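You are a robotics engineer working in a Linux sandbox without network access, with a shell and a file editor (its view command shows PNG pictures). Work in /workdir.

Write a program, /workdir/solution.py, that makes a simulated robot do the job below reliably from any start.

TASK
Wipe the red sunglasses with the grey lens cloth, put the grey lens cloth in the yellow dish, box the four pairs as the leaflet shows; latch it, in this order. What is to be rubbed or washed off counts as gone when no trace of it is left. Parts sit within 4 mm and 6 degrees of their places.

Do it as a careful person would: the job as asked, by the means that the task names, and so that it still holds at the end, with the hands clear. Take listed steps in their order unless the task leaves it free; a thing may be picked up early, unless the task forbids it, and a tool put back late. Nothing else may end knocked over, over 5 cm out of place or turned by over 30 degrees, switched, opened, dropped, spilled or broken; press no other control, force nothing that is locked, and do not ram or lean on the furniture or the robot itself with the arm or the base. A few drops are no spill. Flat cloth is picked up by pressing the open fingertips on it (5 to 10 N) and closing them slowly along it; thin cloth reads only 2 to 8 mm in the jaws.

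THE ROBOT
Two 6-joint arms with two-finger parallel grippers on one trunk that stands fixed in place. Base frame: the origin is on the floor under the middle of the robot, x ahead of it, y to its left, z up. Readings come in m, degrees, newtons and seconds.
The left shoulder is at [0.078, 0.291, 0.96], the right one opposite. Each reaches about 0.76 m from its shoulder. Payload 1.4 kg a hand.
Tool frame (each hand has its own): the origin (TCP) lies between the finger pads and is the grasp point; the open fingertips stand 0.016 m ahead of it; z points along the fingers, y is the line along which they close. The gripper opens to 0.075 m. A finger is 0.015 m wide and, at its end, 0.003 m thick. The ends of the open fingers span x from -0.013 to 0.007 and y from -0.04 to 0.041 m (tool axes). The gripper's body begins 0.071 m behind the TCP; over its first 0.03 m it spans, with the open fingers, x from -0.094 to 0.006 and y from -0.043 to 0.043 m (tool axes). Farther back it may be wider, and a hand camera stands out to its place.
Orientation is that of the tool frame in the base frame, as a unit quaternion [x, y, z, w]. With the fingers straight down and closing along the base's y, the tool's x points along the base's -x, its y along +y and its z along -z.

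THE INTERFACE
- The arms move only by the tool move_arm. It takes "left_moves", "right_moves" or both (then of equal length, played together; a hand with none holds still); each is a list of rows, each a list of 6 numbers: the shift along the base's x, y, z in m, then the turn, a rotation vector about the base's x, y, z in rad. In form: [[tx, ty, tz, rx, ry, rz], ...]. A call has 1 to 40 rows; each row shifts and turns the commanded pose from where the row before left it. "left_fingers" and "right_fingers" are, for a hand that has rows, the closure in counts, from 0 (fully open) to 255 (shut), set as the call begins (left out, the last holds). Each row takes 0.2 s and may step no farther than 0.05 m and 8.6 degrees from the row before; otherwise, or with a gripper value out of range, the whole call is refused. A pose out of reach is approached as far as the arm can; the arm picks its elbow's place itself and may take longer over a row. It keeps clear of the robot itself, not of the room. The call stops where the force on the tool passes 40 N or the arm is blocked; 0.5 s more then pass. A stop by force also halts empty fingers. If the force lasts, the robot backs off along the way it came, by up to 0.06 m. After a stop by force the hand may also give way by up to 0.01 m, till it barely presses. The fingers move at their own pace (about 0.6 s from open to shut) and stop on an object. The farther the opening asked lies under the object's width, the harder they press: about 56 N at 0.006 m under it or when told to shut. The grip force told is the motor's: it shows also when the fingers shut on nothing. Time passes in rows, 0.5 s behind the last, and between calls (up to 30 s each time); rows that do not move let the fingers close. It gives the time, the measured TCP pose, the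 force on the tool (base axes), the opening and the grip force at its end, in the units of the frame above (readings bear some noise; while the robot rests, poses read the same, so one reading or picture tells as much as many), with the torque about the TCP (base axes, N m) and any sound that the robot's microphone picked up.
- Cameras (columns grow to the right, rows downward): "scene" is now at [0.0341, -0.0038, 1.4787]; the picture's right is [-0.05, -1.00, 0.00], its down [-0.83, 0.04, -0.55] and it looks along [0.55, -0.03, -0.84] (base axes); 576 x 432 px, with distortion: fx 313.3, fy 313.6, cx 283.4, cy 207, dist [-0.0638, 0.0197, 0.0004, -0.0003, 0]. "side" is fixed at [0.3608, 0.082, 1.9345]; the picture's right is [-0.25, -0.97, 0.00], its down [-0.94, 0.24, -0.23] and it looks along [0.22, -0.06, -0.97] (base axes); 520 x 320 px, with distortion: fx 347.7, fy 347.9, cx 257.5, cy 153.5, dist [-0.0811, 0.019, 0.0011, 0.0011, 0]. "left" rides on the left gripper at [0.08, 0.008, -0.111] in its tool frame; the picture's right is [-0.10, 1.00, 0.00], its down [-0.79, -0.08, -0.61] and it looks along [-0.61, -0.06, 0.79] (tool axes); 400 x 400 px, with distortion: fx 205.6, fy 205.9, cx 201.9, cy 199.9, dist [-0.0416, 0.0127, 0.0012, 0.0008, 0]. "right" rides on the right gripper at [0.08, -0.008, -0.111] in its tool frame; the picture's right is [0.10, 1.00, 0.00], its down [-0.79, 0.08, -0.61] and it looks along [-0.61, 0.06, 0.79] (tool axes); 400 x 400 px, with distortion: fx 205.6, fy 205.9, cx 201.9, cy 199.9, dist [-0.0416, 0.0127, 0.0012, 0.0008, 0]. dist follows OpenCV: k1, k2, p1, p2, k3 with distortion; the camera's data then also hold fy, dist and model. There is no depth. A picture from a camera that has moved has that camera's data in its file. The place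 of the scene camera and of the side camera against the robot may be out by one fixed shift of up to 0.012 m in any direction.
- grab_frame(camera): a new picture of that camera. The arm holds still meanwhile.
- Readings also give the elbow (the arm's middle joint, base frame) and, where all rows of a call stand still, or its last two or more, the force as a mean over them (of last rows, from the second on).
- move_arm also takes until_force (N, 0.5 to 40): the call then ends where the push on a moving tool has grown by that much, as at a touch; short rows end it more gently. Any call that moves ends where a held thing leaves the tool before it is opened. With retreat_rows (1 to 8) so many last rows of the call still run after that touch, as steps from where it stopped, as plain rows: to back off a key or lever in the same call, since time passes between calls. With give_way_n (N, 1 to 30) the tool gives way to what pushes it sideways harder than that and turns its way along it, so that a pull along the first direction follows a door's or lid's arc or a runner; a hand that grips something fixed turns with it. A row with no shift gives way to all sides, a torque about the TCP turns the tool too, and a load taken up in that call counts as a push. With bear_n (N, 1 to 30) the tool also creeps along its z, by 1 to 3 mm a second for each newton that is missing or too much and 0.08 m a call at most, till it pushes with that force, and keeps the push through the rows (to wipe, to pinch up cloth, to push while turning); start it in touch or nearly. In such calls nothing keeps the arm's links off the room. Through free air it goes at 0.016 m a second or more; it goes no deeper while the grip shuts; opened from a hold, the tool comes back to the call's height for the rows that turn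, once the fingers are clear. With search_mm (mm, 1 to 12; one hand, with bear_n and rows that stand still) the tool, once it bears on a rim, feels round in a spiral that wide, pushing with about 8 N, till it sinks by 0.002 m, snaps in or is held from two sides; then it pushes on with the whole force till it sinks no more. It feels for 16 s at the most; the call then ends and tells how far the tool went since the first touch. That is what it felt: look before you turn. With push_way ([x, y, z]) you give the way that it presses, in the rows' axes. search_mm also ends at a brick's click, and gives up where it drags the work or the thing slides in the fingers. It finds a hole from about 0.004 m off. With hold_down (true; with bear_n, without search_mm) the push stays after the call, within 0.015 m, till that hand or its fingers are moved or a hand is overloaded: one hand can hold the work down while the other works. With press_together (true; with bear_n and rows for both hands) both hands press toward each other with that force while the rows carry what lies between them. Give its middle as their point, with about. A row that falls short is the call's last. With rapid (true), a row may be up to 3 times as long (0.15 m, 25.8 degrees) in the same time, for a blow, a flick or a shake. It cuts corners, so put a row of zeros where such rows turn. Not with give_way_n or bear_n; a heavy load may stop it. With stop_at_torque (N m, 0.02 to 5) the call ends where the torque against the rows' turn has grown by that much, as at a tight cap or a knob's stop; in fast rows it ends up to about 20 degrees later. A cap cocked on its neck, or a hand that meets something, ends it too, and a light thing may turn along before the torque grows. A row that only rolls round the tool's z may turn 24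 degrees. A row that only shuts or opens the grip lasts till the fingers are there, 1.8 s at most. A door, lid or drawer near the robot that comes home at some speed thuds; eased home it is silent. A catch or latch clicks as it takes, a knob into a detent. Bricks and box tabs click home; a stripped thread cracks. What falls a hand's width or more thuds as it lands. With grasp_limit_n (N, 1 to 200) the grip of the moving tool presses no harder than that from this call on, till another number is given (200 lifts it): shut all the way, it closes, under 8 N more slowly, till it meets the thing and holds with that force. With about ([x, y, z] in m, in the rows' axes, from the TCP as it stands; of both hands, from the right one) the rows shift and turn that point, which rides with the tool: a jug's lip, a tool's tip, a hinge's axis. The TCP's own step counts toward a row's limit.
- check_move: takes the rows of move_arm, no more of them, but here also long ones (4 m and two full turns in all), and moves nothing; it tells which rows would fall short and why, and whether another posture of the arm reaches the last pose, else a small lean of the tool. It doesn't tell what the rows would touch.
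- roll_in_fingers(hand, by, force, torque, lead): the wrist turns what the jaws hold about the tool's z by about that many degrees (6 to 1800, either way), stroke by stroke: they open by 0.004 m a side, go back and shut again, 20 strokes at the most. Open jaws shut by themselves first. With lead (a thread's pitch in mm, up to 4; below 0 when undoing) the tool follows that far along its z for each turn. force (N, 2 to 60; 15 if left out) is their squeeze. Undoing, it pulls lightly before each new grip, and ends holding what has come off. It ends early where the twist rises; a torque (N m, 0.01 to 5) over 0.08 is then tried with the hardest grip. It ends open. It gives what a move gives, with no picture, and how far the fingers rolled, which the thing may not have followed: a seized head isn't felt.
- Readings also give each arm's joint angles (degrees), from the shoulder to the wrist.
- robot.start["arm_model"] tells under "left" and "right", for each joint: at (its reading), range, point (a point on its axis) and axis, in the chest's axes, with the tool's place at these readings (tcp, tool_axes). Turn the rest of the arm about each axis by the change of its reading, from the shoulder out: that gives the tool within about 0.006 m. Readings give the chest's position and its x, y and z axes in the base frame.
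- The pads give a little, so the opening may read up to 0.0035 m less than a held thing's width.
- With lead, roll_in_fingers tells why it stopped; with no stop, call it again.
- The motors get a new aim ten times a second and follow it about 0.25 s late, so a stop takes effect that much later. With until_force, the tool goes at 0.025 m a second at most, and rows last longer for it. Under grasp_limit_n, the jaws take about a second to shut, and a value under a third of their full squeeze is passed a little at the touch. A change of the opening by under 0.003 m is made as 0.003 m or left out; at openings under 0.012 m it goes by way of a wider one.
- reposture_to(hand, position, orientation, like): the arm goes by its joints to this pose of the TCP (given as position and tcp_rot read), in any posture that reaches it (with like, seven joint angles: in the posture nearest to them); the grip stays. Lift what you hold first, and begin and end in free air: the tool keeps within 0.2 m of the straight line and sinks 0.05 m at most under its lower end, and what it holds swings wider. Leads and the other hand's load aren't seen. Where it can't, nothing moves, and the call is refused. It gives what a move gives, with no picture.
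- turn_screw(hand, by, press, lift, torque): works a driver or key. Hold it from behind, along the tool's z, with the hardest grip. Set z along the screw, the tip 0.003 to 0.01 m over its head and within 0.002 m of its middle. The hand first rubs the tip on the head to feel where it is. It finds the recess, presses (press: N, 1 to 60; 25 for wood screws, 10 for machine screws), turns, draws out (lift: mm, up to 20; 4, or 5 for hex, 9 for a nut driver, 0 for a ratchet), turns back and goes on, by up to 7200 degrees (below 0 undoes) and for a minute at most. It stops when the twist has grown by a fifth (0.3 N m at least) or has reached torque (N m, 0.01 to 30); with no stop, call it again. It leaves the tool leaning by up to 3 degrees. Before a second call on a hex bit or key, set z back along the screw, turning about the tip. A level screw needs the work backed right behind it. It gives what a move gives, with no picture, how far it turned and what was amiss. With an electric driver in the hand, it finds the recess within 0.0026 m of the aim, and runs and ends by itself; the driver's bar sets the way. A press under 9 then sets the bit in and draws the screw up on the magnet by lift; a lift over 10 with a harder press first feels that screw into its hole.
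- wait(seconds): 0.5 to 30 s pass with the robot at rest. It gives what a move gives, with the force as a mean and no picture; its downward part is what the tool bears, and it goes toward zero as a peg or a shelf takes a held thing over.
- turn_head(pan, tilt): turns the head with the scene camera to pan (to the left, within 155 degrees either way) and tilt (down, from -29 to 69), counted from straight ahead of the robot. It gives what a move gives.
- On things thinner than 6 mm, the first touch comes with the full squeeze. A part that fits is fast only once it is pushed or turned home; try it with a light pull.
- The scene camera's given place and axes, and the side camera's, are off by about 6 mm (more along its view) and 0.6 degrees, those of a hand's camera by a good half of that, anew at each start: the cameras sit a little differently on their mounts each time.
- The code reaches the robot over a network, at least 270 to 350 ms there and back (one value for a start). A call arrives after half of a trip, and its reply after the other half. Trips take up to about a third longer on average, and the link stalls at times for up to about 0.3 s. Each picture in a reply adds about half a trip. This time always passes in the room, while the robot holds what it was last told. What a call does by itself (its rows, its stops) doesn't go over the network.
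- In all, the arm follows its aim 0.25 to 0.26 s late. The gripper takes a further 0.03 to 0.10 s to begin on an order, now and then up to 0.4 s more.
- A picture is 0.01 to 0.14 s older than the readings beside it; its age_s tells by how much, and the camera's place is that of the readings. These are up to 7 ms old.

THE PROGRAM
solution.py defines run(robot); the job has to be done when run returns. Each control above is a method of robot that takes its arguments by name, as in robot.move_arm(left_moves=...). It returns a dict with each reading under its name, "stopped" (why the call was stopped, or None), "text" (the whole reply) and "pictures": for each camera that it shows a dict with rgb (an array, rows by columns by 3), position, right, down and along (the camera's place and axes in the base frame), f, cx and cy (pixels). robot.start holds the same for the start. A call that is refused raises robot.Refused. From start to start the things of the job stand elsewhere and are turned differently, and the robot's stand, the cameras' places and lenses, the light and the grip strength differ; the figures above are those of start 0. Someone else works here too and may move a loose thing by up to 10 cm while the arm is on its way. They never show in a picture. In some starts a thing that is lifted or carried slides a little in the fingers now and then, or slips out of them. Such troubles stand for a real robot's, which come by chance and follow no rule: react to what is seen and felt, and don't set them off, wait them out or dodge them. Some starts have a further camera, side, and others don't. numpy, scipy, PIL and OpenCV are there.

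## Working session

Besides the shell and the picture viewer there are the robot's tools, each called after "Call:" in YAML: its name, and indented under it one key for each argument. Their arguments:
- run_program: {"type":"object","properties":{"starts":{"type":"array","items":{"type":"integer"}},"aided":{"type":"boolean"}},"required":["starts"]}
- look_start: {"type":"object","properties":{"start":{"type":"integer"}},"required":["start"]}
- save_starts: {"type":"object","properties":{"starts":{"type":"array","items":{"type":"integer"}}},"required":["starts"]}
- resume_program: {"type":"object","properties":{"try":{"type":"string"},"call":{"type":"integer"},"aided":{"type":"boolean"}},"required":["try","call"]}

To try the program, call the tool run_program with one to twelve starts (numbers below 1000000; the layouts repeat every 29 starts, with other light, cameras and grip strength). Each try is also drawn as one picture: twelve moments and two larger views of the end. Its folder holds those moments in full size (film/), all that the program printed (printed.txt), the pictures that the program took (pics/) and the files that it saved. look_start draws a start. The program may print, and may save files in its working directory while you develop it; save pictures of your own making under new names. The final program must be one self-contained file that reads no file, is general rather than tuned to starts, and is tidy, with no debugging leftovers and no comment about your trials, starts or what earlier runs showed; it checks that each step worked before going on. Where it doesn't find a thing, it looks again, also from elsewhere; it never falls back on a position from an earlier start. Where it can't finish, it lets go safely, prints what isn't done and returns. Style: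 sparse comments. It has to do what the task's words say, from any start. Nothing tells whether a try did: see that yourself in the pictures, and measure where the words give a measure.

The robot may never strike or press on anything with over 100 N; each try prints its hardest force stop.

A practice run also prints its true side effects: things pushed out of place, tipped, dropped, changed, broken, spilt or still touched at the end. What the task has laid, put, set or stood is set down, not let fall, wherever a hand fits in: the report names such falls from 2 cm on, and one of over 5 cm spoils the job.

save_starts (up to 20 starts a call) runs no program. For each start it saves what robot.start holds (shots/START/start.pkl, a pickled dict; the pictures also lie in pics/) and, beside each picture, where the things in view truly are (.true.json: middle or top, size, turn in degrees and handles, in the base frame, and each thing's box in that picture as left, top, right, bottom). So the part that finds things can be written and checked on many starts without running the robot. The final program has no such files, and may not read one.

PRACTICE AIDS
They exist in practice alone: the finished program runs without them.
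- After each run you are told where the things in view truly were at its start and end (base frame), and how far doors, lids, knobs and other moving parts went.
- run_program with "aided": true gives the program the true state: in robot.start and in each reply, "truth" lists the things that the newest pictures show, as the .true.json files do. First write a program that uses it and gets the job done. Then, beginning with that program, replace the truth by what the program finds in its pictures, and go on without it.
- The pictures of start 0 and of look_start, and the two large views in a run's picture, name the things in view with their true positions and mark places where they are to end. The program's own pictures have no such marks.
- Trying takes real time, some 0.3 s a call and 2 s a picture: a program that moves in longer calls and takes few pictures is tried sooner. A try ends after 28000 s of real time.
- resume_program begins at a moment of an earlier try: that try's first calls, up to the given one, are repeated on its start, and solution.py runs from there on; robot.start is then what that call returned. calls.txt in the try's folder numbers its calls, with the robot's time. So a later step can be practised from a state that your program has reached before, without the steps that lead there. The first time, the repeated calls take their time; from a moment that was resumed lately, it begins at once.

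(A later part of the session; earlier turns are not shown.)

```bash
cd /workdir && cat src/f_job.py src/main.py
```

```text
CLOTH = "cloth"
TIP = shift(-0.002, 0, -0.014)
FOOT, SEAT, RELEASE, OVERRUN = -0.004, -0.0155, 0.0126, 0.0012
FOLDED = np.radians([83.5, 88.5])
GRASPS = [(30, 0), (24, 0), (18, 0), (12, 0), (6, 0), (0, 0), (0, 6), (0, 12), (0, 18), (0, 24), (0, 32)]
PINCHES = [(0, 0), (0, 0), (0.02, -0.02), (-0.04, 0), (-0.04, -0.04), (0, -0.05), (-0.08, -0.02)]
ALONG = np.array([(20, 33), (64, 33), (64, 24), (20, 24), (22, 16), (64, 16), (62, 8), (28, 8)]) / 1000
ACROSS = np.array([(21, 34), (25, 9), (34, 7), (32, 35), (43, 35), (43, 7), (54, 7), (54, 35), (64, 33), (64, 9)]) / 1000


def raised(goal, height):
    """A far pose lifted, and leaned so that it stays in reach."""
    return shift(-0.14 * height, 0, height) @ goal @ turn("y", -110 * height)


def withdrawn(T, distance):
    """The pose lifted within the plane of the jaws."""
    return pose(distance * unit(UP - T[2, 1] * T[:3, 1])) @ T


def vantage(arm, target, distance, yaw=0.0, least=0):
    """The steepest pose in reach from which the hand's camera sees the target beside its fingers."""
    for pitch in range(least, 70, 3):
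        goal = hand(target, yaw, pitch) @ pose(-np.array([0.08, 0, -0.111]) - distance * np.array([-0.28, 0, 0.96]))
        if arm.reaches(goal, 50):
            return goal
    raise Failed("the %s hand can't look at %s" % (arm.side, np.round(target, 2)))


def reaching(arm, point):
    """The steepest pose with the fingertips at a point out on the desk; leaning more, the camera would touch."""
    x, y = point[:2] - arm.points[0, :2]
    for pitch in range(28, 48):
        goal = hand(point, np.degrees(np.arctan2(y, x)), pitch) @ TIP
        if arm.reaches(shift(z=0.025) @ goal, 31):
            return goal


def in_slot(pair, height, tilt):
    """A pair's place in the box's frame, raised by height and tilted forward about its foot."""
    foot = shift(SLOTS[pair.colour] + SEAT - pair.bridge[0] + FOOT, 0, BOX_FLOOR + height)
    return foot @ turn("y", -tilt) @ shift(-FOOT)


class Job:
    def __init__(self, robot):
        self.robot = robot
        self.left, self.right = self.arms = Arm(robot, "left"), Arm(robot, "right")
        self.left.other, self.right.other = self.right, self.left
        self.scene = Scene(self.arms)
        self.pairs = {colour: Pair(colour) for colour in ("green", "orange", "white", "red")}
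        self.cloth = None

    # Looking

    def picture(self, camera):
        return self.robot.grab_frame(camera=camera)["pictures"][camera]

    def look(self, arm, update=True):
        view = View(self.picture(arm.side))
        mask_gripper(view, arm.mount, arm.width)
        view.pose = arm.tcp @ arm.mount
        if update:
            self.scene.update(arm, view)
            show(self, view, 'scene')  #D
        return view

    def look_at_box(self, arm):
        view = self.look(arm)
        if not view.box_seen:
            raise Failed("the box doesn't show as it should")
        return view

    def home_in(self, arm, goal, within, point=(0, 0, 0), slack=0.0):
        """Corrects the hand till a picture shows it at a goal that is fixed to the box."""
        goal = inv(self.scene.box) @ goal
        for k in range(3):
            self.look(arm)
            P('   home', mm(weights(goal, point) @ gap(goal, inv(self.scene.box) @ arm.tcp)))  #D
            if arm.settle(self.scene.box @ goal, within * (1 + k / 3), point, slack):
                return

    def nearest(self, point):
        return self.left if apply(inv(self.scene.box), point)[1] > 0 else self.right

    def find_box(self):
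        for pan in (None, 0, 25, -25):
            if pan is not None:
                self.robot.turn_head(pan=pan, tilt=52)
            place, miss = scan(View(self.picture("scene")), box_marks(), [0.48, 0, 0.75, 0], [0.16, 0.28, 0.56])
            P('box scan', place, miss)  #D
            if miss < 0.5:
                self.scene.assume([0, 1, 3], place[[0, 1, 3]], [0.012, 0.012, 0.03])
                return place
        raise Failed("the box wasn't found")

    def survey(self):
        for arm in self.arms:
            self.park(arm)
        place = self.find_box()
        self.scene.assume([4, 5, 2, 6], place, [0.012, 0.012, 0.012, 0.03])
        for arm in self.arms:
            s, pictures = arm.sign, [self.picture(arm.side)]
            for goal in (hand([-0.05, s * 0.26, 0.15]), hand([0, s * 0.05, 0.15], -s * 20, 25)):
                arm.go(self.scene.box @ goal, hold=5)
                pictures.append(self.picture(arm.side))
            arm.mount = fit_mount(pictures, arm)
            self.look_at_box(arm)
            arm.go(self.scene.box @ hand([-0.01, 0, 0.10], -s * 90, 30), hold=5)
            self.look(arm)
            self.sweep(arm, [pair for pair in self.pairs.values() if pair.pose is None])
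        self.park(self.left)

    def spot(self, pair, view, centre, spans):
        for block in ([-BOX_X, -BOX_Y, 0, BOX_X, BOX_Y, BOX_TOP], BOX_WALLS[-1]):
            mask(view, apply(self.scene.box, corners(block)))
        place, _ = scan(view, {pair.colour: pair.tubes()[::2, :3]}, [*centre[:2], *self.scene.x[[2, 6]]], spans)
        fit = pair.locate(view, flat(place), LYING)
        show(self, view, 'spot', pair)  #D
        if fit and fit.count > 50:
            pair.pose = fit.pose
            return True
        return False

    def sweep(self, arm, pairs, x=-0.05, y=0.28, swing=0.64):
        """Looks down on one half of the board; tells whether all these pairs were found there."""
        arm.go(self.scene.board @ hand([x, arm.sign * y, 0.15], 0, 3 + 250 * (x + 0.05)), hold=5)
        view = self.look(arm)
        return all([self.spot(pair, view, arm.tcp[:3, 3], [0.12, 0.2, swing]) for pair in pairs])

    def find(self, pair):
        """Takes a close look at a pair on the board, and seeks it anew if it isn't where it was."""
        sweeps = [(arm, x, y) for x, y in ((-0.05, 0.28), (0.03, 0.36)) for arm in self.arms]
        for _ in range(4):
            if pair.pose is not None:
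                arm, middle = self.nearest(pair.pose[:3, 3]), apply(pair.pose, [0.03, 0, 0.03])
                arm.go(vantage(arm, middle, 0.2), hold=5, width=None if arm.held else OPEN)
                view = self.look(arm)
                fit = pair.locate(view, flat([*pair.pose[:2, 3], self.scene.x[2], rotvec(pair.pose)[2]]), LYING)
                show(self, view, 'near', pair)  #D
                if fit and fit.count > 50:
                    pair.pose = fit.pose
                    return arm
                if self.spot(pair, view, middle, [0.14, 0.14, np.pi]):
                    continue
                sweeps.sort(key=lambda sweep: sweep[0] is not arm)
            if not any(self.sweep(arm, [pair], x, y, np.pi) for arm, x, y in sweeps):
                break
        raise Failed("the %s pair wasn't found" % pair.colour)

    def check_hold(self, arm, spreads):
        pair, view = arm.held, self.look(arm)
        fit = pair.locate(view, view.pose @ inv(arm.mount) @ pair.in_hand, spreads, self.scene.box, loose=SLID, least=0.35)
        show(self, view, 'held', pair)  #D
        if not fit:
            raise Failed("the %s pair doesn't show in the hand" % pair.colour)
        P('   in hand change', err(inv(pair.in_hand), inv(arm.mount @ inv(view.pose) @ fit.pose)))  #D
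        pair.in_hand = arm.mount @ inv(view.pose) @ fit.pose

    def inspect(self, arm, folds=None):
        """Measures the pair that the other hand holds out."""
        pair, view = arm.other.held, self.look(arm, False)
        fit = pair.locate(view, pair.pose, OFFERED, folds=folds)
        show(self, view, 'inspect', pair)  #D
        if not fit:
            raise Failed("the %s pair doesn't show where it is held" % pair.colour)
        P('    ', err(pair.pose, fit.pose))  #D
        pair.pose, pair.folds = fit.pose, np.clip(fit.folds, 0, FOLDED)

    # Taking and putting back

    def park(self, arm):
        arm.go(hand([0.28, arm.sign * 0.36, 0.97]), speed=0.2, hold=4)

    def seize(self, arm, pair, opening):
        arm.grip(0, hold=6, grasp_limit_n=25)
        P('width', arm.width)  #D
        if 0.0015 < arm.width < 0.008:
            arm.held = pair
        else:
            arm.grip(opening)
        return arm.held is pair

    def take(self, pair, arm, height):
        s, opening = arm.sign, pair.opening if pair.folds.max() > 1 else 0.03
        for pitch, twist in GRASPS:
            twist = pair.swung(turn("z", s * twist))
            grasp = twist @ pair.grasp(s, pitch, height)
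            if arm.reaches(shift(z=0.06) @ pair.pose @ grasp):
                break
        else:
            raise Failed("the %s pair is out of reach" % pair.colour)
        P('grasp', pitch, rotvec(twist))  #D
        arm.go(shift(z=0.07) @ pair.pose @ grasp, shift(z=0.035) @ pair.pose @ grasp, width=opening, hold=4)
        view = self.look(arm)
        fit = pair.locate(view, pair.pose, LYING)
        show(self, view, 'last', pair)  #D
        if not fit or norm(gap(pair.pose, fit.pose)[:2]) > 0.012:
            raise Failed("the %s pair has been moved" % pair.colour)
        pair.pose = flat([*blend(pair.pose, fit.pose, 0.7)[:2, 3], self.scene.x[2], rotvec(fit.pose)[2]])
        arm.settle(shift(z=0.02) @ pair.pose @ grasp, opening / 10, slack=0.002)
        arm.creep(pair.pose @ grasp)
        arm.settle(pair.pose @ grasp, 0.0015, slack=0.0015)
        P('grasp err', err(pair.pose @ grasp, arm.tcp))  #D
        if norm(gap(pair.pose @ grasp, arm.tcp)[:3]) > 0.006 or not self.seize(arm, pair, opening):
            arm.creep(withdrawn(arm.tcp, 0.025))
            raise Failed("the bridge of the %s pair wasn't caught" % pair.colour)
        pair.home = pair.pose @ twist
        pair.in_hand = pair.gripped(inv(pair.home) @ arm.tcp)
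        arm.go(shift(z=0.06) @ arm.tcp, speed=0.08, hold=4)
        self.check_hold(arm, SEIZED)

    def put_back(self, arm):
        pair = arm.held
        if arm.tcp[2, 3] > self.scene.x[2] + 0.2:
            arm.go(hand([0.36, arm.sign * 0.14, 0.99], -arm.sign * 85, 42), hold=0)
        arm.go(shift(z=0.06) @ pair.home @ inv(pair.in_hand), hold=5)
        with suppress(Failed):
            self.check_hold(arm, HELD)
        arm.go(shift(z=0.006) @ pair.home @ inv(pair.in_hand), within=0.002, speed=0.05)
        arm.go(shift(z=-0.001) @ pair.home @ inv(pair.in_hand), speed=0.02)
        pair.pose, arm.held = pair.home, None
        arm.grip(0.02, hold=4)
        arm.go(shift(z=0.07) @ arm.tcp, speed=0.08, hold=0)

    # The cloth

    def pinch(self, arm, goal):
        arm.go(shift(z=0.025) @ goal, width=0.024, within=0.004, speed=0.1)
        arm.go(goal, speed=0.05, learn=False)
        arm.push([-0.7, 0, -5])
        P('pinch', goal[:3, 3], err(goal, arm.tcp), arm.force)  #D
        arm.grip(0.013, hold=1)
        arm.grip(0, hold=3, grasp_limit_n=200)
        P('   width', arm.width)  #D
        arm.go(raised(goal, 0.11 if arm.width > EMPTY else 0.03), speed=0.05, learn=False)
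        return arm.width > EMPTY

    def fetch_cloth(self, arm):
        """The cloth doesn't show in the pictures, so it is felt for, first behind the board to the right of the box."""
        if self.cloth is None:
            self.cloth = apply(self.scene.board, [BOARD_X + 0.118, -BOX_Y - 0.077, -0.002])
        goals = [reaching(arm, self.cloth + [x, y, 0]) for x, y in PINCHES]
        for k, goal in enumerate(goal for goal in goals if goal is not None):
            if k == 0:
                arm.go(shift(x=-0.04) @ raised(goal, 0.1), hold=0, width=0.024)
            if self.pinch(arm, goal):
                arm.held = CLOTH
                arm.go(hand([0.40, arm.sign * 0.25, 1.03], -arm.sign * 20, 25))
                return
        raise Failed("no cloth was felt")

    def lay_cloth(self, arm, point):
        goal = reaching(arm, point + 0.01 * UP)
        if goal is None:
            raise Failed("the place for the cloth is out of reach")
        arm.go(raised(goal, 0.11), hold=0)
        arm.go(goal, speed=0.05)
        P('laid', err(goal, arm.tcp), arm.width)  #D
        self.cloth, arm.held = point, None
        arm.grip(0.04, hold=5)
        arm.go(shift(x=-0.02) @ raised(goal, 0.12), speed=0.06)
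        arm.grip(0, hold=4)
        if arm.width > EMPTY:
            arm.held = CLOTH
            raise Failed("the cloth clings to the fingers")
        self.park(arm)

    def over_lens(self, y, z, height, pitch=18):
        return self.pairs["red"].pose @ pose(lens_points(y, z)) @ turn("y", -90) @ hand(UP * height, 0, pitch) @ TIP

    def rub(self, side, strokes):
        pair, wiper, holder = self.pairs["red"], self.right, self.left
        wiper.go(self.over_lens(0, 0.04, 0.06), hold=5)
        self.inspect(wiper)
        in_hand = inv(holder.tcp) @ pair.pose
        L0 = holder.tcp  #D
        wiper.go(self.over_lens(side * 0.04, 0.032, 0.04), hold=0)
        wiper.go(*(self.over_lens(side * y, z, -0.006) for y, z in [(0.04, 0.025), *strokes]), speed=0.04, hold=0, learn=False)
        P('rub', side, mm(apply(inv(pair.pose) @ wiper.tcp, [.002, 0, .014])), err(L0, holder.tcp), wiper.width, holder.width)  #D
        wiper.go(self.over_lens(side * 0.04, 0.02, 0.035), speed=0.06, hold=0, learn=False)
        pair.pose = holder.tcp @ in_hand

    def smudged(self):
        """The sides whose lens stays bright somewhere in every view, though the dark hand is mirrored all over it."""
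        pair, wiper = self.pairs["red"], self.right
        (points, inside), layers = lens_map(), []
        across = np.array([-0.088, -0.054, -0.02, 0.02, 0.054, 0.088])
        for y, z, pitch in [(y, 0.032, 14) for y in across] + [(-y, 0.046, 3) for y in across]:
            while pitch < 20 and wiper.solve(self.over_lens(y, z, 0.024, pitch - 1), READY)[1] > 0.0005:
                pitch += 1
            wiper.go(self.over_lens(y, z, 0.024, pitch))
            view = self.look(wiper, False)
            fit = pair.fit(view, pair.pose, pair.folds, OFFERED, None)
            layers.append(sample(view.rgb, view.project(apply(inv(view.pose) @ fit.pose, points))))
        pickle.dump(layers, open('layers%d.pkl' % self.robot.n, 'wb'))  #D
        rim = np.percentile(np.median(layers, axis=0) @ TONES["red"], 95)
        marks = ndimage.binary_opening((np.min(layers, axis=0)[..., 1] > 0.4 * rim) & inside, np.ones((3, 3)))
        P('smudges', rim, [marks[points[..., 1] * side > 0].sum() for side in (1, -1)])  #D
        return [side for side in (1, -1) if marks[points[..., 1] * side > 0].any()]

    def wipe(self):
        pair, wiper, holder = self.pairs["red"], self.right, self.left
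        if not wiper.held:
            self.fetch_cloth(wiper)
        self.find(pair)
        self.take(pair, holder, 0.003)
        shown = hand([0.34, 0.03, 1.0], -80, 68, 85) @ inv(pair.grasp(1, 30))
        holder.go(hand([0.38, 0.13, 0.98], -85, 40, 25), shown @ inv(pair.in_hand), hold=5)
        pair.pose = holder.tcp @ pair.in_hand
        wiper.go(hand([0.40, -0.25, 1.03], 20, 25), self.over_lens(0, 0.02, 0.12), hold=0)
< truncated lines 314-340 >
...n
            taker.grip(OPEN)
        raise Failed("the cloth didn't pass from hand to hand")

    def find_dish(self):
        arm, height = self.left, self.scene.x[2]
        arm.go(hand([0.30, 0.34, 1.0], -10, 20))
        view = View(self.picture("scene"))
        self.scene.register(view)
        show(self, view, 'register')  #D
        dish = dish_middle(view, height)
        P('dish', dish)  #D
        for y in (0.2, 0.32, 0.44, 0.26):
            aim = apply(self.scene.board, [0.2, y, 0]) if dish is None else dish
            goal = reaching(arm, aim - [0.02, 0, 0])
            if goal is not None:
                arm.go(shift(x=-0.04) @ raised(goal, 0.16), hold=5)
                dish = dish_middle(self.look(arm), height)
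                P('dish', dish)  #D
                if dish is not None and norm(dish - aim) < 0.02:
                    return dish
        raise Failed("the yellow dish wasn't found in reach")

    def put_cloth_away(self):
        if not (self.left.held or self.right.held):
            self.fetch_cloth(self.nearest(self.cloth))
        if self.right.held:
            self.hand_over()
        self.lay_cloth(self.left, self.find_dish())

    # Folding and boxing

    def fold(self, holder):
        """With the temples upward, the other hand's fingertip sweeps them shut, the inner one first."""
        pair, pusher, s = holder.held, holder.other, holder.sign
        shown = hand([0.30, -s * 0.01, 1.12], -s * 92, 90, -s * 83) @ inv(pair.grasp(s, 30)) @ inv(pair.in_hand)
        shown[0, 3] += 0.304 - apply(shown, [0, 0, -0.11])[0]
        holder.go(hand([0.34, s * 0.15, 1.0], -s * 80, 45, -s * 20), shown, hold=5)
        pair.pose = holder.tcp @ pair.in_hand
        lean = turn("x", -s * 42) @ turn("y", -10) @ turn("z", 180)
        hinge = np.array(pair.shape["temple"][:3]) / 1000

        def at(side, degrees, back=0.0, off=0.0):
            p = (hinge + rot(-UP * np.radians(degrees)) @ [0.047, 0.008 + off, -0.004]) * [1, side, 1]
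            spin = side * (80 - 0.45 * degrees if side == s else 20 - 0.22 * degrees)
            return pair.pose @ pose(p) @ lean @ turn("z", spin) @ shift(z=-back)

        watch = pair.pose @ shift(0.075, 0, 0.03) @ lean @ shift(z=-0.085)
        pusher.go(watch @ shift(z=-0.06), watch, hold=5, width=0)
        self.inspect(pusher)
        for k, side in ((1, 1), (0, -1)):
            shut = np.degrees(FOLDED[k])
            for overshoot in (5, 10, 14):
                if pair.folds[k] > FOLDED[k] - np.radians(4):
                    break
                pusher.go(at(side, 0, 0.07, 0.02), at(side, 0, 0, 0.02), speed=0.1)
                pusher.go(*(at(side, a) for a in np.linspace(0, shut + overshoot, 8)), speed=0.06)
                P('pushed', err(at(side, shut + overshoot), pusher.tcp), pusher.force, holder.force)  #D
                pusher.go(at(side, shut, 0, 0.02), at(side, shut, 0.07, 0.03), watch, speed=0.1, hold=5)
                self.inspect(pusher, [np.where(np.arange(2) == k, a, pair.folds) for a in np.linspace(FOLDED[k], 0, 5)])
            if pair.folds[k] < FOLDED[k] - np.radians(6):
                raise Failed("a temple of the %s pair doesn't fold" % pair.colour)
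        pusher.go(watch @ shift(z=-0.06), speed=0.2, hold=0)
        self.park(pusher)
        holder.go(hand([0.32, s * 0.08, 1.02], -s * 90, 55, -s * 30), hold=0)

    def over_slot(self, pair, height=0.0, tilt=0.0):
        return self.scene.box @ in_slot(pair, height, tilt)

    def least_tilt(self, arm, pair):
        """The least forward tilt of a pair in its slot with which the arm reaches and its wrist clears the lid."""
        lid = inv(self.scene.box @ LID_PIVOT @ turn("y", 10))
        for tilt in range(25):
            goal = self.over_slot(pair, 0, tilt) @ inv(pair.in_hand)
            if arm.reaches(goal) and apply(lid @ goal, arm.bulge(arm.solve(goal, READY)[0]))[:, 0].max() < -0.011:
                return tilt
        raise Failed("the %s slot is out of reach" % pair.colour)

    def stow(self, arm, spreads=HELD):
        pair, s = arm.held, arm.sign
        arm.go(self.scene.box @ shift(-0.02, s * 0.17, 0.09) @ inv(pair.in_hand), hold=5)
        self.check_hold(arm, spreads)
        tilt = self.least_tilt(arm, pair)
        P('tilt', tilt)  #D
        arm.go(*(self.over_slot(pair, h, tilt + more) @ inv(pair.in_hand) for h, more in ((0.07, 4), (0.04, 2))), hold=5)
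        self.look_at_box(arm)
        above = arm.lifted(self.over_slot(pair, 0.026, tilt) @ inv(pair.in_hand), 0.006)
        arm.settle(above, 0.002, apply(pair.in_hand, [FOOT, 0, 0]), 0.005)
        self.look_at_box(arm)
        self.set_down(arm, tilt)

    def set_down(self, arm, tilt):
        """Aims a little toward the arm, since the pair settles away from the leaning hand."""
        pair, foot = arm.held, apply(arm.held.in_hand, [FOOT, 0, 0])
        aim = shift(y=arm.sign * OVERRUN) @ shift(*-pair.drift)

        def goal(height):
            return arm.lifted(aim @ self.over_slot(pair, 0, tilt) @ inv(pair.in_hand), height)

        def error():
            return apply(arm.tcp, foot) - apply(goal(0), foot)

        for high in (0.003, 0.005, 0.007):
            arm.creep(goal(0.007), foot)
            self.home_in(arm, goal(0.006), 0.0008, foot, 0.004)
            for depth in (0.001, 0.002, 0.003):
                if error()[2] > 0.0007:
                    arm.creep(arm.lifted(arm.tcp, -error()[2] - depth), foot, 0.02, learn=False)
            P('down', mm(error()), truth(self, pair.colour), np.degrees(gap(goal(0), arm.tcp)[3:]).round(1))  #D
            if norm(error()[:2]) < 0.0018 and error()[2] < high:
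                break
        if norm(error()) > 0.007:
            raise Failed("the %s pair doesn't go down into its slot" % pair.colour)
        self.picture(arm.side); P('before', truth(self, pair.colour))  #D
        arm.held, pair.boxed_by = None, arm
        arm.grip(RELEASE, hold=4)
        if tilt > 4:
            released, bridge = arm.tcp, apply(pair.in_hand, pair.bridge)
            for share in (0.7, 1):
                arm.settle(displaced(released, share * tilt * np.array([0.00055, 0, 0, 0, -0.003, 0])), 0.0012, bridge, 0.002)
        self.picture(arm.side); P('after', truth(self, pair.colour), arm.width)  #D
        self.withdraw(arm, pair)

    def withdraw(self, arm, pair):
        arm.creep(withdrawn(arm.tcp, 0.025))
        arm.go(shift(min(0, 0.01 - SLOTS[pair.colour]), 0, 0.045) @ arm.tcp, hold=0)

    def misplaced(self, pair):
        """Measures the shift and the turn by which a boxed pair is off its place."""
        arm = pair.boxed_by
        target = apply(self.scene.box, [min(SLOTS[pair.colour] + SEAT, 0.015), 0, 0.04])
        arm.go(vantage(arm, target, 0.19, -arm.sign * 15, 21), width=OPEN, hold=5)
        view = self.look_at_box(arm)
        guesses = [shift(back) @ self.over_slot(pair, 0, tilt) for tilt, back in ((0, 0), (18, 0), (35, 0.005), (55, 0.018))]
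        fit = pair.locate(view, guesses, SEATED, self.scene.box)
        show(self, view, 'stowed', pair)  #D
        if not fit:
            raise Failed("the %s pair doesn't show in its slot" % pair.colour)
        pair.pose, error = fit.pose, gap(self.over_slot(pair) @ shift(z=0.022), fit.pose @ shift(z=0.022))
        P('   off', mm(error[:3]), np.degrees(error[3:]).round(1))  #D
        return error

    def reseat(self, pair):
        """Takes a boxed pair up again, however it leans, and stows it anew."""
        arm, place = pair.boxed_by, inv(self.scene.box) @ pair.pose
        extra = min(0, -np.degrees(rotvec(place)[1]) - self.least_tilt(arm, pair))
        grasp = withdrawn(pose(pair.bridge + [0, arm.sign * 0.006, 0], inv(pair.in_hand)), 0.006)

        def goal(height):
            return withdrawn(self.scene.box @ place @ pair.swung(turn("y", extra)) @ grasp, height)

        arm.go(shift(min(0, 0.01 - SLOTS[pair.colour]), 0, 0.035) @ goal(0.035), goal(0.035), width=pair.opening, hold=4)
        self.look_at_box(arm)
        arm.settle(goal(0.03), 0.002, slack=0.004)
        for _ in range(3):
            arm.creep(goal(0.016))
            self.home_in(arm, goal(0.015), 0.0008, slack=0.002)
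            arm.creep(goal(0.001), learn=False)
            P('grasp err', err(goal(0), arm.tcp))  #D
            if norm(gap(goal(0), arm.tcp)[:3]) < 0.005:
                if self.seize(arm, pair, RELEASE):
                    pair.in_hand, pair.boxed_by = pair.gripped(inv(self.scene.box @ place) @ arm.tcp), None
                break
        self.withdraw(arm, pair)
        if arm.held:
            self.stow(arm, RESEIZED)

    def box_pair(self, pair):
        if not pair.boxed_by:
            arm = self.find(pair)
            self.take(pair, arm, 0.006)
            self.fold(arm)
            keep(self.robot, self, 'folded_' + pair.colour)  #D
            self.stow(arm)
        for k, share in enumerate((0.72, 0.75, 0.8, 0.85, 0.9)):
            error = self.misplaced(pair)
            if norm(error[:3]) < share * 0.004 and norm(error[3:]) < share * np.radians(6):
                self.park(pair.boxed_by)
                return
            if k:
                pair.drift = np.clip(pair.drift + error[:2] / 2, -0.003, 0.003)
            self.reseat(pair)
        raise Failed("the %s pair doesn't sit in its place" % pair.colour)

    # Lid and clasp

    def shut_lid(self):
        """The open fingers straddle a side edge of the lid, draw it over and let it down."""
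        arm = self.left if self.scene.x[1] < -0.025 else self.right
        s, width = arm.sign, 0.058

        def at(degrees, depth):
            lid = self.scene.box @ LID_PIVOT @ turn("y", degrees)
            goal = hand(apply(lid, [-0.15, s * BOX_Y, 0]), -s * np.interp(degrees, [0, 40], [54, 62]), np.interp(degrees, [20, 70], [60, 78]))
            x, y, _ = s * lid[:3, 2] @ goal[:3, :3]
            return goal @ turn("z", -np.degrees(np.arctan2(x, y))) @ shift(-0.002, s * width / 2, depth - 0.016)

        if not self.scene.shut:
            arm.go(vantage(arm, apply(self.scene.box, [-0.02, 0, 0.04]), 0.22, -s * 30), width=width, hold=5)
            self.look_at_box(arm)
            arm.go(shift(x=-0.1) @ at(92, -0.04), at(92, -0.03), hold=5)
            arm.go(at(92, 0.05), speed=0.05, within=0.003)
            arm.go(at(75, 0.046), at(60, 0.04), at(45, 0.03), at(22, 0.02), at(12, 0.015), at(4, 0.01), speed=0.05, learn=False)
            arm.go(at(1.5, 0.002), shift(y=s * 0.02) @ at(1.5, 0), speed=0.01, learn=False)
            arm.go(at(10, -0.05))
            self.park(arm)
            self.note_lid()
        if not self.scene.shut:
            raise Failed("the lid is still open")

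    def note_lid(self):
        """The lid is down once the coloured marks of the slots no longer show."""
        _, miss = scan(View(self.picture("scene")), box_marks(), self.scene.x[:4], [0.12, 0.12, 0.32])
        P('lid marks', miss)  #D
        self.scene.shut = miss > 0.5

    def latch(self):
        arm = self.left

        def at(degrees):
            return self.scene.box @ hand(apply(CLASP_PIVOT @ turn("y", degrees), [-0.004, 0, -0.025]), 0, 22, -90) @ TIP

        def view_clasp():
            arm.go(self.scene.box @ hand([-0.115, -0.005, 0.085], 0, 22, -90), width=0, hold=5)
            return self.look_at_box(arm)

        view_clasp()
        for overshoot in (6, 12, 20):
            arm.go(shift(z=0.008) @ at(90), speed=0.05, within=0.002)
            arm.go(*(at(a) for a in np.linspace(80, -overshoot, 7)), speed=0.025, learn=False, hold=4)
            arm.go(shift(-0.02, 0, 0.015) @ at(0), speed=0.05, hold=0)
            view = view_clasp()
            shut = clasp_is_shut(view, self.scene.box)
            show(self, view, 'clasp'); P(view.fit.x, lidtruth(self))  #D
            if shut:
                return
        raise Failed("the clasp isn't shut")

    # Setbacks

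    def clear_hands(self):
        """Backs both hands off, puts a held pair back on the board and parks the arms."""
        for arm in self.arms:
            if arm.held and arm.width < EMPTY:
                below = np.r_[arm.tcp[:2, 3], self.scene.x[2]]
                if arm.held is CLOTH:
                    self.cloth = below
                else:
                    arm.held.pose = pose(below, arm.held.home)
                arm.held = None
        for arm in sorted(self.arms, key=lambda arm: isinstance(arm.held, Pair)):
            with suppress(Failed):
                if arm.tcp[2, 3] < self.scene.x[2] + 0.1:
                    arm.go(shift(-0.01, 0, 0.06) @ arm.tcp @ turn("y", -5), speed=0.06, hold=0)
                else:
                    arm.go(arm.tcp @ shift(z=-0.05), speed=0.08, hold=0)
            if isinstance(arm.held, Pair):
                if arm.adrift:
                    arm.resync()
                self.put_back(arm)
            self.park(arm)
            if arm.adrift:
                arm.resync()

    def recover(self):
        self.clear_hands()
        if all(pair.boxed_by for pair in self.pairs.values()):
            self.note_lid()
        if not self.scene.shut and self.right.mount is not None:
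            self.find_box()
            arm = self.right if self.left.held else self.left
            arm.go(vantage(arm, apply(self.scene.box, [-0.02, 0, 0.04]), 0.22, -arm.sign * 30), width=OPEN, hold=5)
            self.look_at_box(arm)
            self.park(arm)

    def attempt(self, step, tries=4):
        for k in range(tries):
            try:
                if k:
                    self.recover()
                step()
                return True
            except (Failed, self.robot.Refused) as trouble:
                print("Setback:", trouble)
                P('SETBACK', self.robot.n, trouble, [l.strip().split(', ', 1)[-1] for l in traceback.format_exc().split('\n') if 'File' in l][1:])  #D
        return False

    def finish(self):
        for _ in range(3):
            with suppress(Failed, self.robot.Refused):
                self.clear_hands()
                for arm in self.arms:
                    if arm.held is CLOTH:
                        self.lay_cloth(arm, apply(self.scene.board, [BOARD_X + 0.07, arm.sign * 0.2, 0]))
                return
        print("Not done: clearing the hands.")

    def steps(self):
        return [("finding the box", self.survey),
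                ("wiping the red sunglasses", self.wipe),
                ("putting the cloth in the yellow dish", self.put_cloth_away),
                *(("boxing the %s pair" % colour, partial(self.box_pair, pair)) for colour, pair in self.pairs.items()),
                ("shutting the lid", self.shut_lid),
                ("latching the clasp", self.latch)]


def run(robot):
    job = Job(robot)
    steps = job.steps()
    while steps and job.attempt(steps[0][1]):
        del steps[0]
    job.finish()
    print("Not done: %s." % "; ".join(name for name, _ in steps) if steps else "All steps are done.")
```

```bash
cd /workdir && sed -n 310,343p src/f_job.py; cat src/e_pair.py
```

```text
        shown = hand([0.34, 0.03, 1.0], -80, 68, 85) @ inv(pair.grasp(1, 30))
        holder.go(hand([0.38, 0.13, 0.98], -85, 40, 25), shown @ inv(pair.in_hand), hold=5)
        pair.pose = holder.tcp @ pair.in_hand
        wiper.go(hand([0.40, -0.25, 1.03], 20, 25), self.over_lens(0, 0.02, 0.12), hold=0)
        sides = [1, -1]
        for _ in range(3):
            for strokes in (ALONG, ACROSS):
                for side in sides:
                    self.rub(side, strokes)
            sides = self.smudged()
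            if not sides:
                break
        else:
            print("Not sure: something on the red pair's lenses still looks like a mark, and doesn't rub off.")
        wiper.go(self.over_lens(0, 0.02, 0.13), hand([0.34, -0.2, 1.05], 60, 45))
        self.put_back(holder)

    def hand_over(self):
        giver, taker, tip = self.right, self.left, np.array([0.34, 0, 1.1])
        taker.go(hand(tip + [0, 0.13, -0.04], -85, 78), width=OPEN)
        giver.go(hand(tip, 85, 80) @ TIP, within=0.003)
        for offset in ([0, 0.018, -0.045], [0, 0.03, -0.055], [0, 0.005, -0.05], [0, 0.04, -0.025]):
            taker.go(hand(tip + offset, -85, 78), speed=0.08, within=0.003)
            taker.grip(0, hold=5, grasp_limit_n=200)
            P('handover', offset, taker.width, giver.width)  #D
            if EMPTY < taker.width < 0.004:
                giver.held, taker.held = None, CLOTH
                giver.grip(0.02)
                giver.go(giver.tcp @ shift(z=-0.09), speed=0.08)
                self.park(giver)
                return
            taker.grip(OPEN)
        raise Failed("the cloth didn't pass from hand to hand")



def tube(points, thick, tall):
    """Rows of middle, half span, half thickness and half height along a bent rod."""
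    points = np.array(points, float)
    ones = np.ones(len(points) - 1)
    return np.c_[(points[1:] + points[:-1]) / 2, np.diff(points, axis=0) / 2, thick * ones, tall * ones] / 1000


def rim_line(shape, count=28):
    y0, z0, wide, high, square, skew, taper, flatten = shape["rim"]
    angle = np.linspace(0, 2 * np.pi, count + 1)
    c, s = np.cos(angle), np.sin(angle)
    r = (np.abs(c) ** (square + flatten * s) + np.abs(s) ** (square + flatten * s)) ** (-1 / (square + flatten * s))
    y, z = y0 + (wide + taper * r * s) * r * c + skew * r * s, z0 + high * r * s
    front, slope, bow, lean = shape["wrap"]
    return np.c_[front + slope * y / 50 + bow * (y / 50) ** 2 + lean * r * s, y, z]


def frame_tubes(shape, folds):
    """The front and both temples; folds are the angles of the temple on the -y and the +y side."""
    rim, (thick, brow) = rim_line(shape), shape["gauge"]
    gauge = thick + brow * np.clip((rim[1:, 2] + rim[:-1, 2] - 50) / 34, 0, 1)
    x, low, high, bar = shape["bridge"]
    rows = [tube(np.linspace([x, -7, z], [x, 7, z], 4), bar, bar) for z in (low, high)]
    rows += [tube(rim * [1, s, 1], gauge, gauge) for s in (-1, 1)]
    hinge, bend, tip = np.reshape(shape["temple"], (3, 3))
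    line = np.r_[np.linspace([4, 0, 0], bend, 17), np.linspace(bend, tip, 7)[1:]]
    for s, fold in zip((-1, 1), folds):
        rows.append(tube((hinge + line @ rot(-UP * fold).T) * [1, s, 1], np.r_[[1.1] * 16, [1.7] * 6], np.linspace(2.9, 1.8, 22)))
    return np.concatenate(rows)


def outline(tubes, T, tone):
    """The two edges that each tube shows to a camera in whose frame the tubes have the pose T."""
    along, size = unit(tubes[:, 3:6]), tubes[:, [6, 6, 7]]
    across = unit(np.cross(along, tubes[:, :3] - inv(T)[:3, 3]))
    out, tones = size * unit(size * across), np.tile(tone, (len(tubes), 1))
    return moved(T, np.r_[np.c_[tubes[:, :3] + out, along, -across, tones], np.c_[tubes[:, :3] - out, along, across, tones]])


def uncovered(view, edges, tubes, T):
    """Which edges have none of the tubes right beside them in the picture."""
    at = view.project(edges[:, :3])
    probe = at - 1.5 * unit(view.project(edges[:, :3] + 0.001 * edges[:, 6:9]) - at)
    a, b = (view.project(apply(T, tubes[:, :3] + s * tubes[:, 3:6])) for s in (-1, 1))
    sides = view.project(outline(tubes, T, UP)[:, :3]).reshape(2, -1, 2)
    way = probe[:, None] - a
    s = np.clip((way * (b - a)).sum(-1) / (((b - a) ** 2).sum(-1) + 1e-9), 0, 1)
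    distance = np.linalg.norm(way - s[..., None] * (b - a), axis=-1)
    return (distance > np.linalg.norm(sides[0] - sides[1], axis=1) / 2).all(1)


def stain(view, colour, size=31):
    """Where the picture is of this colour against its surroundings."""
    around = cv2.medianBlur(view.rgb.astype(np.uint8), size)
    level = np.log(view.rgb + 8) - np.log(around + 8.0)
    chroma = level[..., [0, 2]] - level[..., 1:2]
    if colour == "white":
        return (level.min(-1) > 0.1) & (level[..., 1] > 0.2) & (np.abs(chroma).max(-1) < 0.25)
    a, b = HUES[colour]
    return chroma @ [a, b] - 2 * np.abs(chroma @ [-b, a]) > 0.12


def scan(view, marks, centre, spans, step=0.008):
    """The level pose (x, y, z, yaw) near centre that lays coloured marks best on their colours, and its mean miss."""
    maps = {c: cv2.distanceTransform((~stain(view, c)).astype(np.uint8), cv2.DIST_L2, 3) for c in marks}
    T = inv(view.pose).astype(np.float32)

    def mesh(spans, step):
        axes = [np.arange(-span, span + 1e-6, pace) for span, pace in zip(spans, (step, step, 10 * step))]
        return np.stack(np.meshgrid(axes[0], axes[1], [0], axes[2]), -1).reshape(-1, 4)

    def misses(poses, cap):
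        total = []
        for colour, points in marks.items():
            spot = np.exp(1j * poses[:, 3:]) * (points[:, 0] + 1j * points[:, 1])
            world = np.stack([spot.real, spot.imag, 0 * spot.real + points[:, 2]], -1) + poses[:, None, :3]
            pixels = view.project(world.astype(np.float32) @ T[:3, :3].T + T[:3, 3])
            total.append(np.where(sample(view.free, pixels) > 0.99, np.minimum(sample(maps[colour], pixels) / cap, 1), 0.6))
        return np.concatenate(total, axis=1).mean(1)

    poses = np.array([centre])
    for spans, step, cap in ((spans, step, 8), ((step, step, 10 * step), step / 4, 3)):
        poses = (poses[:6, None] + mesh(spans, step)).reshape(-1, 4)
        cost = np.concatenate([misses(poses[i:i + 4000], cap) for i in range(0, len(poses), 4000)])
        poses = poses[np.argsort(cost)]
    return poses[0], cost.min()


def box_marks():
    return {colour: np.array([[x + 0.007, y, BOX_FLOOR] for y in np.linspace(-0.036, 0.036, 5)]
                             + [[x + dx, y, BOX_TOP] for dx in (-0.01, 0.01) for y in (-0.085, 0.085)])
            for colour, x in SLOTS.items()}


def dish_middle(view, height):
    """The middle of the yellow dish, if all of it shows."""
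    r, g, b = np.moveaxis(view.rgb + 8, -1, 0)
    yellow = cv2.morphologyEx(((g > 1.7 * b) & (g > 0.8 * r) & (g < 1.1 * r)).astype(np.uint8), cv2.MORPH_OPEN, np.ones((3, 3)))
    for contour in sorted(cv2.findContours(yellow, cv2.RETR_EXTERNAL, cv2.CHAIN_APPROX_NONE)[0], key=cv2.contourArea)[::-1]:
        points = view.on_plane(contour[:, 0], height + 0.012)[:, :2].astype(np.float32)
        middle, size, _ = cv2.minAreaRect(points)
        if np.allclose(sorted(size), [0.16, 0.19], atol=0.03) and cv2.contourArea(points) > 0.02:
            return np.r_[middle, height]


def clasp_is_shut(view, box):
    def model(x):
        return moved(inv(view.pose) @ box @ shift(*x[:3]), clasp_edges(x[3]))

    fit = Fit(view, model, np.zeros(4), np.diag([0.0007, 0.002, 0.0007, 0.1]) ** 2, (6, 4, 3, 2))
    view.fit = fit; fit.edges = model(fit.x)  #D
    return fit.count >= 12 and fit.x[3] < np.radians(4)


def lens_points(y, z):
    return np.stack([-0.009 + 0.012 * np.abs(y) + 1.68 * y * y, y, z], -1)


def lens_map():
    """Points over the red pair's front, a millimetre apart, and which of them lie well inside the rims."""
    y, z = np.meshgrid(np.arange(-75, 76), np.arange(46))
    inside = np.zeros(y.shape, np.uint8)
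    for s in (-1, 1):
        cv2.fillPoly(inside, [np.round(rim_line(SHAPES["red"])[:, 1:] * [s, 1] + [75, 0]).astype(np.int32)], 1)
    return lens_points(y / 1000, z / 1000), ndimage.distance_transform_edt(inside) > 4.5


# Spreads of a pair's shift, turn and two folds about a guess.
LYING = [0.004, 0.004, 0.0005, 0.003, 0.003, 0.04, 0.03, 0.03]
SEATED = [0.003, 0.003, 0.001, 0.01, 0.08, 0.04, 0.03, 0.03]
SEIZED = [0.0004, 0.0015, 0.0012, 0.04, 0.025, 0.008, 0.03, 0.03]
RESEIZED = [0.0004, 0.0015, 0.0012, 0.04, 0.07, 0.008, 0.02, 0.02]
HELD = [0.0003, 0.0015, 0.0012, 0.04, 0.006, 0.006, 0.02, 0.02]
SLID = [0.0005, 0.008, 0.005, 0.15, 0.025, 0.01, 0.03, 0.03]
OFFERED = [0.004, 0.004, 0.004, 0.045, 0.045, 0.045, 0.1, 0.1]
LOOSE = [0.006, 0.008, 0.005, 0.15, 0.1, 0.1, 0.1, 0.1]


class Pair:
    """A pair of sunglasses: where it stands or how it is held, and how far its temples are folded."""

    def __init__(self, colour):
        self.colour, self.shape = colour, SHAPES[colour]
        self.pose, self.home, self.in_hand, self.boxed_by = None, None, None, None
        self.folds, self.drift = np.zeros(2), np.zeros(2)
        self.bridge = np.array([self.shape["bridge"][0], 0, self.shape["bridge"][2]]) / 1000
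        self.opening = self.shape["temple"][0] / 1000 - self.bridge[0] - 0.0025

    def tubes(self):
        return frame_tubes(self.shape, self.folds)

    def swung(self, T):
        """A turn about the bridge."""
        return pose(self.bridge) @ T @ pose(-self.bridge)

    def grasp(self, side, pitch, height=0.003):
        return hand(self.bridge + [0, side * 0.006, height], -side * 90, pitch)

    def gripped(self, tool):
        """The pair's pose in jaws that shut at this pose in its frame: they centre the bridge and square the rims."""
        normal = turn("y", 4.3)[:3, 0]
        tool = self.swung(pose(R=rot(np.cross(tool[:3, 1], normal) * np.sign(tool[0, 1])))) @ tool
        return inv(pose(normal * (0.0008 + normal @ (self.bridge - tool[:3, 3]))) @ tool)

    def locate(self, view, guesses, spreads, box=None, folds=None, loose=LOOSE, least=0.43):
        """The fit near the first guess, unless another or a wider one is clearly better; None if the pair doesn't show."""
        best = None
        for wide, margin in ((spreads, 1.25), (np.maximum(spreads, loose), 1.35)):
            for guess in np.reshape(guesses, (-1, 4, 4)):
                fit = max((self.fit(view, guess, angles, wide, box) for angles in folds or [self.folds]), key=lambda fit: fit.count)
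                fit.tries = 1 + (margin > 1.3)  #D
                if best is None or fit.count > margin * best.count:
                    best = fit
                view.fit = best  #D
                if best.share > 0.58 and best.count >= 25:
                    return best
        return best if best.share > least and best.count >= 25 else None

    def fit(self, view, guess, folds, spreads, box):
        """Fits the pose, as a nudge about the bridge, and both folds."""
        mean, cov, tone = np.r_[np.zeros(6), folds], np.diag(spreads) ** 2, TONES[self.colour]

        def place(x):
            return guess @ self.swung(nudge(x))

        def model(x):
            return outline(frame_tubes(self.shape, x[6:]), inv(view.pose) @ place(x), tone)

        def visible(x):
            edges = model(x)
            clear = uncovered(view, edges, frame_tubes(self.shape, x[6:]), inv(view.pose) @ place(x))
            if box is not None:
                T = inv(box) @ view.pose
                clear &= in_sight(apply(T, edges[:, :3]), T[:3, 3], BOX_WALLS)
            return clear

        fit = Fit(view, model, mean, cov, (6, 4, 3, 2), likeliest(view, model, mean, cov, visible(mean)), visible)
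        fit.pose, fit.folds = place(fit.x), fit.x[6:]
        fit.edges = model(fit.x)  #D
        return fit
```

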